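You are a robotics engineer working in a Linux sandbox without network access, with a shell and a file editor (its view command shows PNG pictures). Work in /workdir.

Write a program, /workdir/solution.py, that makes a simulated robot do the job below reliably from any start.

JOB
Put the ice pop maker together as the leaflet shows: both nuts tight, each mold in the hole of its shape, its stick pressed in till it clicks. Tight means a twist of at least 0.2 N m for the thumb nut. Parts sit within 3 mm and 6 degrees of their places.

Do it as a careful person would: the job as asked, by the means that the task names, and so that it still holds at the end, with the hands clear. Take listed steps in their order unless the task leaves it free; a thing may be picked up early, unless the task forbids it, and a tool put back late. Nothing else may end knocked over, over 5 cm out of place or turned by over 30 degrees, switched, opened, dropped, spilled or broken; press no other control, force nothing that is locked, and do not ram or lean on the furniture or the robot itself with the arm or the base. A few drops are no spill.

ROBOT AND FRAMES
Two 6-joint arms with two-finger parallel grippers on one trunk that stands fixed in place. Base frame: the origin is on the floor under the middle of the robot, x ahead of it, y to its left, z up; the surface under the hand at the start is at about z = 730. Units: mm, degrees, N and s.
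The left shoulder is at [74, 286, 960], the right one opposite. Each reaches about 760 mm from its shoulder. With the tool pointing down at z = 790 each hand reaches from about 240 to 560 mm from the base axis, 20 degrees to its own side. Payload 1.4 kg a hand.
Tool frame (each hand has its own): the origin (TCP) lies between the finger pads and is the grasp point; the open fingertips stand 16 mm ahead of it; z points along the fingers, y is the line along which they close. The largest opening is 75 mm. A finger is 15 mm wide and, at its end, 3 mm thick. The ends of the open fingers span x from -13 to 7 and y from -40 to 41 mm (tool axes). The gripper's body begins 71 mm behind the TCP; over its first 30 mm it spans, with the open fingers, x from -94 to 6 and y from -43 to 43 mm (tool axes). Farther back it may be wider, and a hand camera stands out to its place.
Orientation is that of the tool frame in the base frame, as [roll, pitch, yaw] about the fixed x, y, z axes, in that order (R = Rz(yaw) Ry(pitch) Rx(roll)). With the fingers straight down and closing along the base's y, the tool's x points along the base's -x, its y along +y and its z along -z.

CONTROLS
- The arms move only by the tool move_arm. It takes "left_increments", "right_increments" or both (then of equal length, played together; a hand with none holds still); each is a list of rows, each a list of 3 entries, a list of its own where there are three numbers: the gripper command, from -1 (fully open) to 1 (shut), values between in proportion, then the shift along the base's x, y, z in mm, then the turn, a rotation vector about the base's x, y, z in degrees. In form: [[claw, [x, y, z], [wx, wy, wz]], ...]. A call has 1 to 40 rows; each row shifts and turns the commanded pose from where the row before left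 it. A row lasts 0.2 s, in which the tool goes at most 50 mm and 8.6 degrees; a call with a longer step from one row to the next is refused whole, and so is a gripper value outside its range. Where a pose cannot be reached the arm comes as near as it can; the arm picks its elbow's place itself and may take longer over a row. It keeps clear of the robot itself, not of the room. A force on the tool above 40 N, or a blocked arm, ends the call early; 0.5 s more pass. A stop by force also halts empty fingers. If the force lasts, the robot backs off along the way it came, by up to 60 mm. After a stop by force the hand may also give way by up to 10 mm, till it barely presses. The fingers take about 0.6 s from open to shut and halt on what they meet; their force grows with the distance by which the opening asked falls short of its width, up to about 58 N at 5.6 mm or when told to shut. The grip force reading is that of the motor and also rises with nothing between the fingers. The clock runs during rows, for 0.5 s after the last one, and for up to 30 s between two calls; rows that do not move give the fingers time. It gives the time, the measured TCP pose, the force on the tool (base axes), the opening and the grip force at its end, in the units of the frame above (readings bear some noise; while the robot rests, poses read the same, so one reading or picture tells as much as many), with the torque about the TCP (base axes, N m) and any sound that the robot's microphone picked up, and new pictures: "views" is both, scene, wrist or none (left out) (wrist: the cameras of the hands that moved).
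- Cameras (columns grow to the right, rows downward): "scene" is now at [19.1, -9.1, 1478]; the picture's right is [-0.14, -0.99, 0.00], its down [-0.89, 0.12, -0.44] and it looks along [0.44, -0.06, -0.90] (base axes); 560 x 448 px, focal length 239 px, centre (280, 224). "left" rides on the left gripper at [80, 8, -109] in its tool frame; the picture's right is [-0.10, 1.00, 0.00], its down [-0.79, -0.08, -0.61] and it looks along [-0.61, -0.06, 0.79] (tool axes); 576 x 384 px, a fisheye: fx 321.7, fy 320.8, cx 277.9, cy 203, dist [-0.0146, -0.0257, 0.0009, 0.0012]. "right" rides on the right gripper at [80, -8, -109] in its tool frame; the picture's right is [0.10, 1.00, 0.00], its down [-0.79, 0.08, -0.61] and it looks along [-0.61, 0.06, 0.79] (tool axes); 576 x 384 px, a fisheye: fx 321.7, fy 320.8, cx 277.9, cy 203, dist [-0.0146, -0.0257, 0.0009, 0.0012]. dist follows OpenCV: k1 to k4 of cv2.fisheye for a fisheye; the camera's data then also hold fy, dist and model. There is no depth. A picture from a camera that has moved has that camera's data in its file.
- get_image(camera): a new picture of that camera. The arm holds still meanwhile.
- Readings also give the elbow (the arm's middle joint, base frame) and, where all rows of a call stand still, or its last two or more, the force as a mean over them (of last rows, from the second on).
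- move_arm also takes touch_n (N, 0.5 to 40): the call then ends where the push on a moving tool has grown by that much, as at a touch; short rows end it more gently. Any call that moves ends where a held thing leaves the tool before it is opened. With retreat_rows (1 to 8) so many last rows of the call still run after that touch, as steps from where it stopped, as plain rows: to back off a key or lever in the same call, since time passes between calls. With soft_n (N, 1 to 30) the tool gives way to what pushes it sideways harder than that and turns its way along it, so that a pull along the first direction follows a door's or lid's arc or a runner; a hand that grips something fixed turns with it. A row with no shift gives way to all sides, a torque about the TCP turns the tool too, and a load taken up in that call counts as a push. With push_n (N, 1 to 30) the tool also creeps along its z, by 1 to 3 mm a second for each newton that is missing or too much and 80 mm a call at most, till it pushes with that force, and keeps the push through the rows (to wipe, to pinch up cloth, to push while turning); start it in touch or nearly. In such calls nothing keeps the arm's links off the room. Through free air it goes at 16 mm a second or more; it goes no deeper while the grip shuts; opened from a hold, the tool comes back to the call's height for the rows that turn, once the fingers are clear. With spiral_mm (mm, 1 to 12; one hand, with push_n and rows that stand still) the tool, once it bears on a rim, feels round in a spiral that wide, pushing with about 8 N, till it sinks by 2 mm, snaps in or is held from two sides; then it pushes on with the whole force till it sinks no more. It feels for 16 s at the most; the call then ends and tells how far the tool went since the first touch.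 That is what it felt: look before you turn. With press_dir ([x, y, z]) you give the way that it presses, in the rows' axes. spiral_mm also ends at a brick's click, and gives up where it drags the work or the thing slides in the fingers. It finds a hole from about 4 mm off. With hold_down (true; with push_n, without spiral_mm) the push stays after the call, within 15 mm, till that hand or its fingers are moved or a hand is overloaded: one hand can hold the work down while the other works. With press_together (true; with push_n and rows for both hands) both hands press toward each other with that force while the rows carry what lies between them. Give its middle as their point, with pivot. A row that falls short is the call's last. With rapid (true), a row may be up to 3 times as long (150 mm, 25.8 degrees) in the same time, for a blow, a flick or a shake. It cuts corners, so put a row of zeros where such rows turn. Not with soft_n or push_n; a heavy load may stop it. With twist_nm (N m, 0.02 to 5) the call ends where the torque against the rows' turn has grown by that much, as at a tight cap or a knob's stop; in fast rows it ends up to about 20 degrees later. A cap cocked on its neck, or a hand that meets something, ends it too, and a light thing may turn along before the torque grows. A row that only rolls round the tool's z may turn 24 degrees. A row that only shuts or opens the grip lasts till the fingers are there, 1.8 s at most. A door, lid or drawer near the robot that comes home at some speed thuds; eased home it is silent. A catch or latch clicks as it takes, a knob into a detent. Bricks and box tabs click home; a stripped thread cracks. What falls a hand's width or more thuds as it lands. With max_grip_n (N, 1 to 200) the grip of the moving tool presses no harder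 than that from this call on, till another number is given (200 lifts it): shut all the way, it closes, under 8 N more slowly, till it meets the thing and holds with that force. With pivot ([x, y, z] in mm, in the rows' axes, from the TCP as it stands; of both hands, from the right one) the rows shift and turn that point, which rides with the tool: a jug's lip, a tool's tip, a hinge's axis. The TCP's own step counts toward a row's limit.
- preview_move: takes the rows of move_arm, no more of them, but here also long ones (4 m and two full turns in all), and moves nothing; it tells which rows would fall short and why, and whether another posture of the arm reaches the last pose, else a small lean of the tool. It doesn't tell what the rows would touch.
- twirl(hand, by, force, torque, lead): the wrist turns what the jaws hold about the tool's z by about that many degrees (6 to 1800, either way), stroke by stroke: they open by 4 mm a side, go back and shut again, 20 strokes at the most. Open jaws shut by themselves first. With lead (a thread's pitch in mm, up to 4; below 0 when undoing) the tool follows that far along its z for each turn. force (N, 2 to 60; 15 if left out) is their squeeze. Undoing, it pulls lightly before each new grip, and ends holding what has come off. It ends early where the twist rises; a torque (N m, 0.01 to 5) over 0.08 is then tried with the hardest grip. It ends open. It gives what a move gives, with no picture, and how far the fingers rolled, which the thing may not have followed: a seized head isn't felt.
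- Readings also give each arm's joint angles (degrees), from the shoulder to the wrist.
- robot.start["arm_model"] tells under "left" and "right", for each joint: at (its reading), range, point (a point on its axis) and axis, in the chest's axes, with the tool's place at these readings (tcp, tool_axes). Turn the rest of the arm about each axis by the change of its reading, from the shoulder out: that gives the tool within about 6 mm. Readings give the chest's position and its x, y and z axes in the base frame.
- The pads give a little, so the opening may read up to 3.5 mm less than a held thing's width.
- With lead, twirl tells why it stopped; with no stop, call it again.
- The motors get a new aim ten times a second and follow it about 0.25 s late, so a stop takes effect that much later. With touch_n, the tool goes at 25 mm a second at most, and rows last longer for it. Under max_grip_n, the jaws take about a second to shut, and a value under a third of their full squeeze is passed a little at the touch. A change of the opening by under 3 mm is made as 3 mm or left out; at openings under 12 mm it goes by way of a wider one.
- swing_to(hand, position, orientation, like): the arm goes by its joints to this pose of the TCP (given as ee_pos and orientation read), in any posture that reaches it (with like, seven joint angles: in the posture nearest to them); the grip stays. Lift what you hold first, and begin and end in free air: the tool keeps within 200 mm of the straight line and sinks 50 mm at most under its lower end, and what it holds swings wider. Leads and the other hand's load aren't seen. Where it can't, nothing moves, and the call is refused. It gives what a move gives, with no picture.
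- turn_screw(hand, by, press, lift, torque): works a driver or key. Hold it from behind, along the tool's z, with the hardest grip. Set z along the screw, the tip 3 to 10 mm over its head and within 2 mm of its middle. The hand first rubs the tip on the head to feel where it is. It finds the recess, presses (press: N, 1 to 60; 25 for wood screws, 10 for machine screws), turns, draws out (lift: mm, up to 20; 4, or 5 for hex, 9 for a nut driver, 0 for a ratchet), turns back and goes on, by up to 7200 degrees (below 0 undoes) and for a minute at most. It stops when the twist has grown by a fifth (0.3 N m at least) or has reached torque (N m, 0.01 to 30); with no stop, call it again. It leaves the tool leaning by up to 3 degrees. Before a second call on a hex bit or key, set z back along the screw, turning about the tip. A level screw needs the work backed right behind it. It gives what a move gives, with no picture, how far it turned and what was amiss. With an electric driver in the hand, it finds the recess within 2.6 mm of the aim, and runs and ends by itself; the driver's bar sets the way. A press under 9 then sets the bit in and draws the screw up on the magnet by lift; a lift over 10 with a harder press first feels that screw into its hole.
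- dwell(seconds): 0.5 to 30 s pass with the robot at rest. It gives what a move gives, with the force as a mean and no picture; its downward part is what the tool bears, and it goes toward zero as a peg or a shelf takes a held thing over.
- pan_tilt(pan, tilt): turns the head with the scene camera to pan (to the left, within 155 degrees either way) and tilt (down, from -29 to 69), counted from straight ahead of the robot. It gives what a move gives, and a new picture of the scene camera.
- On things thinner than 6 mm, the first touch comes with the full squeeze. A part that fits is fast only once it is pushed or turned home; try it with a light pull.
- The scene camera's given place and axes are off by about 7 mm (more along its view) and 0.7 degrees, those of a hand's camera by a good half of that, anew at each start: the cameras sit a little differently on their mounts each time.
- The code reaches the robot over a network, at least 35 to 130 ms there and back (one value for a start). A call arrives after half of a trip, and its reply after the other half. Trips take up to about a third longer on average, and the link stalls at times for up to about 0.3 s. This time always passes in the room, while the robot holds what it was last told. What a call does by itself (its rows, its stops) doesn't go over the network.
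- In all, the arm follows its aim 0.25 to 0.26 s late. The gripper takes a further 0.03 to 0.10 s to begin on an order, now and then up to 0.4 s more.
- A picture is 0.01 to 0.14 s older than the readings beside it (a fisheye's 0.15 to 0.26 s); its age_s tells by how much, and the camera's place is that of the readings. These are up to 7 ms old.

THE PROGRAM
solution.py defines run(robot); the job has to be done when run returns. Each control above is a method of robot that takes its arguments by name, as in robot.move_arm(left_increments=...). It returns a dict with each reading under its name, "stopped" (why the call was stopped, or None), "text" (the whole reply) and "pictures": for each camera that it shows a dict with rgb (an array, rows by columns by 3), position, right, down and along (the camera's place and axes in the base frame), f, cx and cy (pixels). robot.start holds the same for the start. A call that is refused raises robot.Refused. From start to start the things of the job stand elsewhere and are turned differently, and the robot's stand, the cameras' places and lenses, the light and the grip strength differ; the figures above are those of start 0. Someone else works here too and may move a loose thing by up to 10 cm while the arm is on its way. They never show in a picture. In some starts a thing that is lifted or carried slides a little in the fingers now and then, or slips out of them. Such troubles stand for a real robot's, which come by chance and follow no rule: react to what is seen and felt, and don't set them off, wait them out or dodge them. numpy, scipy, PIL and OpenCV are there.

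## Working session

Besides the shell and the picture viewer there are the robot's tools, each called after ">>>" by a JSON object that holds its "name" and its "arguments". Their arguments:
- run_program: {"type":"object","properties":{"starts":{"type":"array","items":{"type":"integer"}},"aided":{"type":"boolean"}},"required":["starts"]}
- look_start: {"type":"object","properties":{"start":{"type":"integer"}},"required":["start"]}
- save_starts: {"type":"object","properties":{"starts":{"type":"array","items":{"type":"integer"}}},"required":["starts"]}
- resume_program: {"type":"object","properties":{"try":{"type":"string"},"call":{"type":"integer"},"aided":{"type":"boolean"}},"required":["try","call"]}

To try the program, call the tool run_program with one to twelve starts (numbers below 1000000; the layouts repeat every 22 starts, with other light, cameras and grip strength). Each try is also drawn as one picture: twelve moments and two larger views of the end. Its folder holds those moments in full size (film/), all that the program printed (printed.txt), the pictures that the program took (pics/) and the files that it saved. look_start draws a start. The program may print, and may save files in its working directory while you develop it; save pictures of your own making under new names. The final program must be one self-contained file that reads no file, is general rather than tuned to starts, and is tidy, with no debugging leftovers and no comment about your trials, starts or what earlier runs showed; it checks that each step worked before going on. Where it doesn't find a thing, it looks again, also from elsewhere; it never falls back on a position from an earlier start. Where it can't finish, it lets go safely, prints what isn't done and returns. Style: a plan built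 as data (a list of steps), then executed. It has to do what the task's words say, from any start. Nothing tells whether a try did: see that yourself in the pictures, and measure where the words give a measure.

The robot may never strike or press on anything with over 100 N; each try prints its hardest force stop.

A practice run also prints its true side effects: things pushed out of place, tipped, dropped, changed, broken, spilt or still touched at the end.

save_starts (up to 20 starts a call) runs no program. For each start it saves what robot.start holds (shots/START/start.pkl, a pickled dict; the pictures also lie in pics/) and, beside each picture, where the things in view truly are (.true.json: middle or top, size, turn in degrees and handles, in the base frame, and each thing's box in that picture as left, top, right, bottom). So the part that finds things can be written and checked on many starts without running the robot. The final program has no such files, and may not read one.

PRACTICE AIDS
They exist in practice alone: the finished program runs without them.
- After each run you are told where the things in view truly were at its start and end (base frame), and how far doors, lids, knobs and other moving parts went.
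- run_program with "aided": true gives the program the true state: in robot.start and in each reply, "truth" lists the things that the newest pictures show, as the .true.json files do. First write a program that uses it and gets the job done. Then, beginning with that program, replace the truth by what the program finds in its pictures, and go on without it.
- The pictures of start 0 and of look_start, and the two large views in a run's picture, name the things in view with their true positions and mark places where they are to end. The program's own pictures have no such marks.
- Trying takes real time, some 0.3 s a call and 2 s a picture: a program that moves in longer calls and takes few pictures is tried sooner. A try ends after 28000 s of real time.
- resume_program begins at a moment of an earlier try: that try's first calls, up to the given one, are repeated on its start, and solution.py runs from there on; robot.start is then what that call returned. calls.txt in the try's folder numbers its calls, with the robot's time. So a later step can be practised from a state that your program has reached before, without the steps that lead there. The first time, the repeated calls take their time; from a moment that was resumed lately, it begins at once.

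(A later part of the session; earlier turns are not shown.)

```bash
cd /workdir; wc -l src/*.py dev/*.py; ls runs | tail -20
```

```text
   153 src/a_geom.py
   147 src/b_shapes.py
    99 src/b_things.py
   174 src/c_camera.py
   320 src/d_world.py
   171 src/e_find.py
   121 src/f_space.py
   160 src/g_rig.py
    79 src/h_survey.py
    97 src/i_grasps.py
   228 src/j_planner.py
    29 src/k_seats.py
    97 src/l_handling.py
    59 dev/ba.py
    67 dev/ba2.py
     4 dev/build.py
    48 dev/cat.py
    21 dev/e1.py
    38 dev/e2.py
    23 dev/e3.py
    24 dev/fake.py
    54 dev/fing.py
    70 dev/hooks.py
    17 dev/kin.py
     9 dev/lib.py
    17 dev/m0.py
    61 dev/m1.py
    20 dev/mont.py
    15 dev/sh.py
    14 dev/show.py
    11 dev/t1.py
    21 dev/t10.py
    18 dev/t11.py
    11 dev/t12.py
     8 dev/t13.py
    23 dev/t14.py
    20 dev/t15.py
    21 dev/t16.py
    19 dev/t17.py
    17 dev/t18.py
    42 dev/t19.py
    20 dev/t2.py
    17 dev/t20.py
     7 dev/t21.py
     3 dev/t22.py
    32 dev/t23.py
     8 dev/t24.py
    26 dev/t25.py
    34 dev/t26.py
     8 dev/t27.py
     6 dev/t3.py
     8 dev/t4.py
    19 dev/t5.py
    10 dev/t6.py
     6 dev/t7.py
     6 dev/t8.py
    26 dev/t9.py
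   143 dev/vis.py
    21 dev/vw.py
     6 dev/x1.py
    26 dev/x2.py
    83 dev/xlib.py
  3162 total
002_start1
004_start0
005_start0
005_start21
005_start8
006_start0
007_start14
007_start3
007_start9
008_start0
008_start1
008_start10
008_start11
008_start2
008_start4
008_start5
008_start6
008_start7
008_start8
009_start9
```

```bash
cd /workdir; cat src/a_geom.py src/b_shapes.py src/b_things.py
```

```text
"""Assembles the ice pop maker: stands, plate, nuts, molds and sticks, in the leaflet's order.

Every picture refines one estimate of the arms' errors and of the parts' poses, by fitting models
of the parts to their edges. Grasps and paths are chosen against that estimate.
Units are mm, degrees and N; a pose is a 4 x 4 matrix.
"""
import collections
import copy
import functools
import itertools
import math

import cv2
import numpy as np
from scipy.spatial import ConvexHull
from scipy.spatial.distance import cdist
from scipy.spatial.transform import Rotation

# ------------------------------------------------------------------ poses and arm kinematics

RAD = math.pi / 180
X, Y, Z = np.eye(3)
DOWN = np.diag([-1.0, 1.0, -1.0])
HANDS = ("left", "right")
SIDE = {"left": -1, "right": 1}
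OTHER = {"left": "right", "right": "left"}
ARM_FOOT = {hand: np.array([60.0, -300.0 * side, 960.0]) for hand, side in SIDE.items()}
JOINT_RANGE = np.array([[-148, 173], [-30, 118], [2, 160], [-88, 88], [2, 178], [-118, 118]], float)
UPPER_ARM, FOREARM, WRIST = 264.0, np.array([245.0, 0.0, 60.0]), 74.0
WRIST_TO_TCP = np.array([44.0, 0.0, 166.3])
FULL_OPEN = 75.0


def norm(v):
    return np.sqrt(np.einsum("...i,...i", v, v))


def unit(v):
    return v / np.maximum(norm(v), 1e-12)[..., None]


def skew(v):
    return np.array([[0.0, -v[2], v[1]], [v[2], 0.0, -v[0]], [-v[1], v[0], 0.0]])


def turn(rotation_vector):
    return cv2.Rodrigues(np.asarray(rotation_vector, float) * RAD)[0]


def turn_of(R):
    return Rotation.from_matrix(R).as_rotvec(degrees=True)


def rot(axis, degrees):
    """Turns about a unit axis, for one angle or an array of them."""
    a, K = np.asarray(degrees, float)[..., None, None] * RAD, skew(axis)
    return np.eye(3) + np.sin(a) * K + (1 - np.cos(a)) * (K @ K)


def pose(R=np.eye(3), at=(0, 0, 0)):
    T = np.zeros(np.broadcast_shapes(np.shape(R)[:-2], np.shape(at)[:-1]) + (4, 4))
    T[..., :3, :3], T[..., :3, 3], T[..., 3, 3] = R, at, 1
    return T


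def invert(T):
    R = np.swapaxes(T[..., :3, :3], -1, -2)
    return pose(R, -(R @ T[..., :3, 3:])[..., 0])


def apply(T, points):
    """Points (3, or n x 3) as moved by a pose, or by each of an array of poses."""
    points = np.asarray(points, float)
    if points.ndim == 1:
        return T[..., :3, :3] @ points + T[..., :3, 3]
    return points @ np.swapaxes(T[..., :3, :3], -1, -2) + T[..., None, :3, 3]


def shifted(T, by):
    return pose(T[..., :3, :3], T[..., :3, 3] + by)


def twist(change, about=np.zeros(3)):
    """The pose that shifts by change[:3] and turns by change[3:] about a point."""
    R = turn(change[3:])
    return pose(R, change[:3] + about - R @ about)


def carried(change_about, about):
    """The matrix that restates a small shift and turn about one point as one about another."""
    return np.block([[np.eye(3), skew(change_about - about) * RAD], [np.zeros((3, 3)), np.eye(3)]])


def in_axes(R):
    return np.kron(np.eye(2), R)


def gap(A, B):
    """The shift and the turn that lead from pose A to pose B."""
    return B[:3, 3] - A[:3, 3], turn_of(B[:3, :3] @ A[:3, :3].T)


def between(A, B, mm, degrees):
    """Poses along the straight way from A to B, B included, at most mm and degrees apart."""
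    shift, rotation = gap(A, B)
    n = max(1, math.ceil(max(norm(shift) / mm, norm(rotation) / degrees)))
    return [pose(turn(rotation * i / n) @ A[:3, :3], A[:3, 3] + shift * i / n) for i in range(1, n + 1)]


def angle(a, b):
    return math.degrees(math.acos(np.clip(unit(a) @ unit(b), -1, 1)))


def azimuth(v):
    return math.degrees(math.atan2(v[1], v[0]))


def links(hand, q):
    """At joint angles q (... x 6): the tool's pose, a point on each joint's axis, and the axes."""
    side = SIDE[hand]
    swing, lift, elbow, bend, lean, roll = np.moveaxis(q, -1, 0)
    R1 = rot(Z, side * swing)
    R4 = R1 @ rot(Y, lift + elbow + bend - 180)
    tool = R4 @ rot(X, -side * (lean - 90)) @ rot(Z, -side * roll) @ DOWN
    steps = [ARM_FOOT[hand] + 0 * R1[..., 0], 20 * R1[..., 0], UPPER_ARM * (R1 @ rot(Y, lift))[..., 2],
             R1 @ rot(Y, lift + elbow - 90) @ FOREARM, -WRIST * R4[..., 2], 0 * R1[..., 0]]
    points = np.cumsum(np.stack(steps, -2), -2)
    axes = np.stack([side * R1[..., 2], *[R1[..., 1]] * 3, -side * R4[..., 0], side * tool[..., 2]], -2)
    return pose(tool, points[..., 5, :] + tool @ WRIST_TO_TCP), points, axes


def joints(hand, T):
    """Joint angles for tool poses (... x 4 x 4), and the degrees left to the nearest limit."""
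    side, R = SIDE[hand], T[..., :3, :3]
    wrist = T[..., :3, 3] - R @ WRIST_TO_TCP - ARM_FOOT[hand]
    swing = np.arctan2(wrist[..., 1], wrist[..., 0])
    c, s = np.cos(swing)[..., None], np.sin(swing)[..., None]
    M = R @ DOWN
    out, across, up = c * M[..., 0, :] + s * M[..., 1, :], c * M[..., 1, :] - s * M[..., 0, :], M[..., 2, :]
    pitch = np.arctan2(out[..., 2], up[..., 2])
    lean = np.arcsin(np.clip(-across[..., 2], -1, 1))
    roll = np.arctan2(across[..., 0], across[..., 1])
    reach = np.hypot(wrist[..., 0], wrist[..., 1]) + WRIST * np.sin(pitch) - 20
    rise = wrist[..., 2] + WRIST * np.cos(pitch)
    fore = norm(FOREARM)
    cosine = (reach ** 2 + rise ** 2 - UPPER_ARM ** 2 - fore ** 2) / (2 * UPPER_ARM * fore)
    bend = np.arccos(np.clip(cosine, -1, 1))
    lift = np.arctan2(reach, rise) - np.arctan2(fore * np.sin(bend), UPPER_ARM + fore * np.cos(bend))
    elbow = bend + math.atan2(FOREARM[2], FOREARM[0])
    q = np.stack([side * swing, lift, elbow, (pitch - lift - elbow) % (2 * math.pi) - math.pi,
                  math.pi / 2 - side * lean, -side * roll], -1) / RAD
    room = np.minimum(q - JOINT_RANGE[:, 0], JOINT_RANGE[:, 1] - q).min(-1)
    return q, np.minimum(room, np.where(cosine < 1, bend / RAD - 14, -14 - 100 * (cosine - 1)))
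# ------------------------------------------------------------------ shapes


def ring(length, width, radius, z, centre=(0, 0)):
    """A level rectangle with rounded corners, anticlockwise."""
    radius = min(radius, length / 2, width / 2)
    count = 1 if radius == 0 else 8 if radius == length / 2 else 5
    arcs = []
    for k, (sx, sy) in enumerate(((1, 1), (-1, 1), (-1, -1), (1, -1))):
        a = (k + np.linspace(0, 1, count)) * math.pi / 2
        arcs.append(np.c_[sx * (length / 2 - radius) + radius * np.cos(a) + centre[0],
                          sy * (width / 2 - radius) + radius * np.sin(a) + centre[1], np.full(count, z)])
    points = np.vstack(arcs)
    return points[norm(points - np.roll(points, 1, 0)) > 1e-6]


def slab(length, width, low, high, radius=0, centre=(0, 0)):
    return np.vstack([ring(length, width, radius, low, centre), ring(length, width, radius, high, centre)])


def block(xs, ys, zs):
    return np.array(list(itertools.product(xs, ys, zs)), float)


def strew(a, b, step):
    """Points along the segment from a to b, and the share of a step that each stands for."""
    count = max(1, round(norm(b - a) / step))
    return a + (b - a) * ((np.arange(count) + 0.5) / count)[:, None], norm(b - a) / count / step


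def scattered(points, count):
    """The indices of so many points that lie far from each other."""
    chosen, apart = [], np.full(len(points), np.inf)
    for _ in range(count):
        chosen.append(apart.argmax())
        apart = np.minimum(apart, norm(points - points[chosen[-1]]))
    return chosen


class Solid:
    """A convex solid, given by its corners."""

    def __init__(self, corners):
        self.hull = ConvexHull(corners)
        self.corners = corners[self.hull.vertices]
        keep = np.unique(np.round(self.hull.equations / (1, 1, 1, 30), 3), axis=0, return_index=True)[1]
        self.normals, self.offsets = self.hull.equations[keep, :3], self.hull.equations[keep, 3]
        self.low, self.high = self.corners.min(0), self.corners.max(0)
        self.centre = (self.low + self.high) / 2
        self.radius = norm(self.corners - self.centre).max()

    def distance(self, points):
        return (points @ self.normals.T + self.offsets).max(-1)

    def skin(self, count):
        """Points spread evenly over the faces, and their normals."""
        triangles = self.hull.points[self.hull.simplices]
        sides = triangles[:, 1:] - triangles[:, :1]
        areas = np.cumsum(norm(np.cross(sides[:, 0], sides[:, 1])) / 2)
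        face = np.searchsorted(areas, (np.arange(count) + 0.5) / count * areas[-1])
        mix = np.arange(count)[:, None] * (0.754878, 0.569840) % 1
        mix = np.where(mix.sum(1, keepdims=True) > 1, 1 - mix, mix)
        return triangles[face, 0] + (mix[..., None] * sides[face]).sum(1), self.hull.equations[face, :3]

    def creases(self):
        hull = self.hull
        for face, (corners, neighbours) in enumerate(zip(hull.simplices, hull.neighbors)):
            for k, other in enumerate(neighbours):
                n1, n2 = hull.equations[face, :3], hull.equations[other, :3]
                if other > face and n1 @ n2 < 0.9995:
                    yield hull.points[corners[k - 1]], hull.points[corners[k - 2]], n1, n2


class Shape:
    """A union of convex solids. Rims outline pockets; holes go through the first solid."""

    def __init__(self, colour, solids, rims=(), holes=(), step=3.0, fitted=None):
        self.colour, self.step = colour, step
        self.solids = [Solid(corners) for corners in solids]
        self.corners = np.vstack([solid.corners for solid in self.solids])
        self.low, self.high = self.corners.min(0), self.corners.max(0)
        self.centre = (self.low + self.high) / 2
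        self.radius = norm(self.corners - self.centre).max()
        self.holes = [Solid(np.vstack([loop + 50 * Z, loop - 50 * Z])) for loop in holes]
        edges = [(k, *crease) for k, solid in enumerate(self.solids) for crease in solid.creases()]
        loops = [(loop, Z) for loop in (*rims, *holes)]
        loops += [(loop * (1, 1, 0) + self.solids[0].low * Z, -Z) for loop in holes]
        for loop, face in loops:
            edges += [(-1, a, b, face, unit(np.cross(Z, b - a))) for a, b in zip(loop, np.roll(loop, -1, 0))]
        rows = []
        for owner, a, b, n1, n2 in edges:
            points, share = strew(a, b, step)
            rows.append(np.c_[points, np.tile(np.r_[unit(b - a), n1, n2, share, owner], (len(points), 1))])
        rows = np.vstack(rows)
        for k, solid in enumerate(self.solids):
            rows = rows[(solid.distance(rows[:, :3]) > 0.05) | (rows[:, 13] == k) | (rows[:, 13] < 0)]
        self.outline = np.vstack([self.corners, rows[:, :3]])
        rows = rows[fitted(rows[:, :3])] if fitted else rows
        self.points, self.tangents, self.faces_a, self.faces_b = np.split(rows[:, :12], 4, axis=1)
        self.shares = rows[:, 12]

    @functools.lru_cache(maxsize=None)
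    def skin(self, count):
        """Points spread evenly over the outside, their normals, and the area that each stands for."""
        area = sum(solid.hull.area for solid in self.solids) / count / 12
        points, normals = map(np.vstack, zip(*(solid.skin(round(solid.hull.area / area)) for solid in self.solids)))
        outside = (self.distance(points + 0.2 * normals, 1) > 0) & (self.distance(points, 1) < 0.1)
        points, normals = points[outside], normals[outside]
        chosen = scattered(np.c_[points, 3 * normals], count)
        return points[chosen], normals[chosen], area * len(points) / count

    def probes(self):
        """The points of the edges by which nearness to other shapes is judged."""
        return self.outline[scattered(self.outline, 80 if self.radius < 110 else 220)]

    def depth(self, eye, rays, swell=-0.15):
        """How far unit rays from the eye go before they meet the shape."""
        depth = np.full(len(rays), np.inf)
        for k, solid in enumerate(self.solids):
            to_centre = solid.centre - eye
            i = np.flatnonzero(to_centre @ to_centre - (rays @ to_centre) ** 2 < (solid.radius + swell + 1) ** 2)
            if not len(i):
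                continue
            slope = rays[i] @ solid.normals.T
            cut = (swell - solid.normals @ eye - solid.offsets) / np.where(abs(slope) < 1e-9, 1e-9, slope)
            enter = np.where(slope < -1e-9, cut, 0).max(1).clip(0)
            leave = np.where(slope < -1e-9, np.inf, cut).min(1)
            hit = enter < leave
            i, enter, leave = i[hit], enter[hit], leave[hit]
            near, far = eye + rays[i] * enter[:, None], eye + rays[i] * leave[:, None]
            for hole in self.holes if k == 0 else ():
                enter[np.maximum(hole.distance(near), hole.distance(far)) < 0] = np.inf
            depth[i] = np.minimum(depth[i], enter)
        return depth

    def distance(self, points, within):
        """The distance of points from the shape, where that is less than within."""
        distance = np.full(len(points), float(within))
        for k, solid in enumerate(self.solids):
            i = np.flatnonzero(((points > solid.low - within) & (points < solid.high + within)).all(1))
            if len(i):
                own = solid.distance(points[i])
                for hole in self.holes if k == 0 else ():
                    own = np.maximum(own, -hole.distance(points[i]))
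                distance[i] = np.minimum(distance[i], own)
        return distance
# ------------------------------------------------------------------ the things and the robot

TABLE = 730.0
FORMS = {"round": ("red", 40, 40, 20), "square": ("yellow", 36, 36, 8), "flat": ("green", 48, 26, 8)}
HOLES = [(form, side * np.array([x, 43.0, 0])) for form, x in (("round", 66), ("square", 0), ("flat", -66))
         for side in (1, -1)]
STUD_X, SOCKET_FLOOR, SOCKET_TOP, STAND_TOP, STUD_TOP, PLATE_TOP = 118.0, 21.0, 35.0, 71.0, 88.0, 5.0
COLLAR, MOLD_TOP, PLUG, CAP, STICK_TOP, NUT_TOP = 72.2, 89.0, 55.4, 62.4, 108.0, 18.5
BOARD_TOP, RACK_TOP = 8.0, 71.4
RACK_HOLES = [np.array([x, y, RACK_TOP]) for x in (-75, 0, 75) for y in (15, 90)]


def section(form, grown, z, centre=(0, 0)):
    length, width, radius = FORMS[form][1:]
    return ring(length + 2 * grown, width + 2 * grown, radius + grown, z, centre)


def loft(form, *levels):
    return np.vstack([section(form, grown, z) for grown, z in levels])


def mold_shape(form):
    solids = [loft(form, (-4.6, 0), (0, COLLAR)), loft(form, (0, COLLAR), (0, MOLD_TOP)),
              loft(form, (4, COLLAR), (4, COLLAR + 2.7))]
    return Shape(FORMS[form][0], solids, rims=[section(form, -2.1, MOLD_TOP)])


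def stick_shape(form):
    outline = [(7.6, CAP + 4)] + [(2.8 + 7.8 * math.cos(a), 99.9 + 7.8 * math.sin(a))
                                  for a in np.linspace(0, math.pi / 2, 5)]
    handle = np.vstack([block((-x, x), (-5.5, 5.5), (z,)) for x, z in outline])
    plug = loft(form, (-4.7, PLUG), (-3, PLUG + 2.5), (-3, CAP))
    return Shape(FORMS[form][0], [slab(10, 3, 0, PLUG), plug, loft(form, (2, CAP), (2, CAP + 4)), handle])


def plate_shape():
    return Shape("white", [slab(272, 154, 0, PLATE_TOP, 12), slab(46, 10, PLATE_TOP, 22)],
                 rims=[ring(6.8, 6.8, 3.4, PLATE_TOP, (x, 0)) for x in (STUD_X, -STUD_X)],
                 holes=[section(form, 0.5, PLATE_TOP, at) for form, at in HOLES], step=4)


def base_shape():
    body = [ring(280 - 2 * inset, 160 - 2 * inset, max(7 - inset, 0.5), z)
            for inset, low in ((0, 9), (1.2, 4.5), (4.5, 1.2), (9, 0)) for z in (low, 22.5 - low)]
    sockets = [(x, 0) for x in (STUD_X, -STUD_X)]
    return Shape("sky", [np.vstack(body)] + [slab(21, 65, 22.5, SOCKET_TOP, 0, at) for at in sockets],
                 rims=[ring(14, 58, 0, SOCKET_TOP, at) for at in sockets])


def rack_shape():
    solids = [slab(288.5, 269, 0, BOARD_TOP), block((-110, 110), (-20, 125), (RACK_TOP - 4.5, RACK_TOP))]
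    solids += [block((102 * end, 110 * end), (-20, 125), (BOARD_TOP, RACK_TOP - 4.5)) for end in (1, -1)]
    solids += [slab(66.8, 22.5, BOARD_TOP, 20.4, 0, (x, -80)) for x in (0, 95)]
    return Shape("wood", solids, rims=[ring(14.6, 14.6, 7.3, RACK_TOP, at) for at in RACK_HOLES], step=5)


SHAPES = {
    "base": base_shape(),
    "plate": plate_shape(),
    "rack": rack_shape(),
    "board": Shape("wood", [slab(288.5, 278.5, 0, BOARD_TOP)], step=5),
    "leaflet": Shape("white", [np.vstack([block((0, 4), (-210, 210), (2,)), block((157, 161), (-210, 210), (260,))])],
                     step=10),
    "platform": Shape("dark", [block((-80, 162), (-432, 432), (794, 859))], step=10,
                      fitted=lambda points: (points[:, 0] > 161) & (abs(points[:, 1]) < 400)),
    "stand": Shape("white", [slab(12.2, 56, 0, STAND_TOP), slab(5, 5, STAND_TOP, STUD_TOP, 2.5)]),
    "nut": Shape("blue", [slab(25, 25, 0, NUT_TOP, 12.5)]),
    **{form + " mold": mold_shape(form) for form in FORMS},
    **{form + " stick": stick_shape(form) for form in FORMS},
}
FURNITURE = ("base", "rack", "board", "plate", "leaflet", "platform")
PARTS = [kind for kind in SHAPES if kind not in FURNITURE]


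def finger_shape(side):
    """A finger in the tool's frame, its pad in the plane y = 0."""
    levels = [block(xs, (side * inner, side * outer), (z,)) for z, xs, inner, outer in (
        (15.5, (-4.5, 5.8), 0, 2.6), (12.5, (-8.5, 5.9), 0, 3.3), (-7.6, (-23, 5.1), 0, 7.2),
        (-33, (-53.2, 7), 3.1, 14.8), (-47, (-85, 7.5), 4, 21), (-66, (-94, 8), 4, 23))]
    return Shape("dark", [np.vstack(pair) for pair in zip(levels, levels[1:])], step=1.5)


ARM_BALL, UPPER_BALLS = 44.0, 10
FINGERS = {side: finger_shape(side) for side in (1, -1)}
PALM = Shape("dark", [block((-94, 6), (-44, 44), (-84, -58)), block((-94, -74), (-20, 20), (-106, -84)),
                      slab(60, 60, -170, -84, 30, (-44, 0))], step=8)
CAMERA = Shape("dark", [block((62, 96), (-25, 25), (-134, -99)), block((-20, 62), (-16, 16), (-128, -108))], step=8)
MAST = Shape("dark", [slab(80, 80, 860, 1500, 40, (-26, 0))], step=50)


def arm_balls(hand, q):
    """The centres of balls that fill an arm, each of radius ARM_BALL."""
    _, points, axes = links(hand, q)
    foot, shoulder, elbow, bend, wrist, _ = np.moveaxis(points, -2, 0)
    along = unit(bend - elbow)
    knuckle = elbow + 58 * np.cross(along, axes[..., 1, :]) + 14 * along
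    spans = ((foot - 60 * Z, shoulder, 2), (shoulder, elbow, 8), (elbow, knuckle, 2), (knuckle, bend, 8),
             (bend, wrist, 3), (wrist, wrist + 45 * SIDE[hand] * axes[..., 4, :], 2))
    return np.concatenate([np.linspace(a, b, count, axis=-2) for a, b, count in spans], -2)
```

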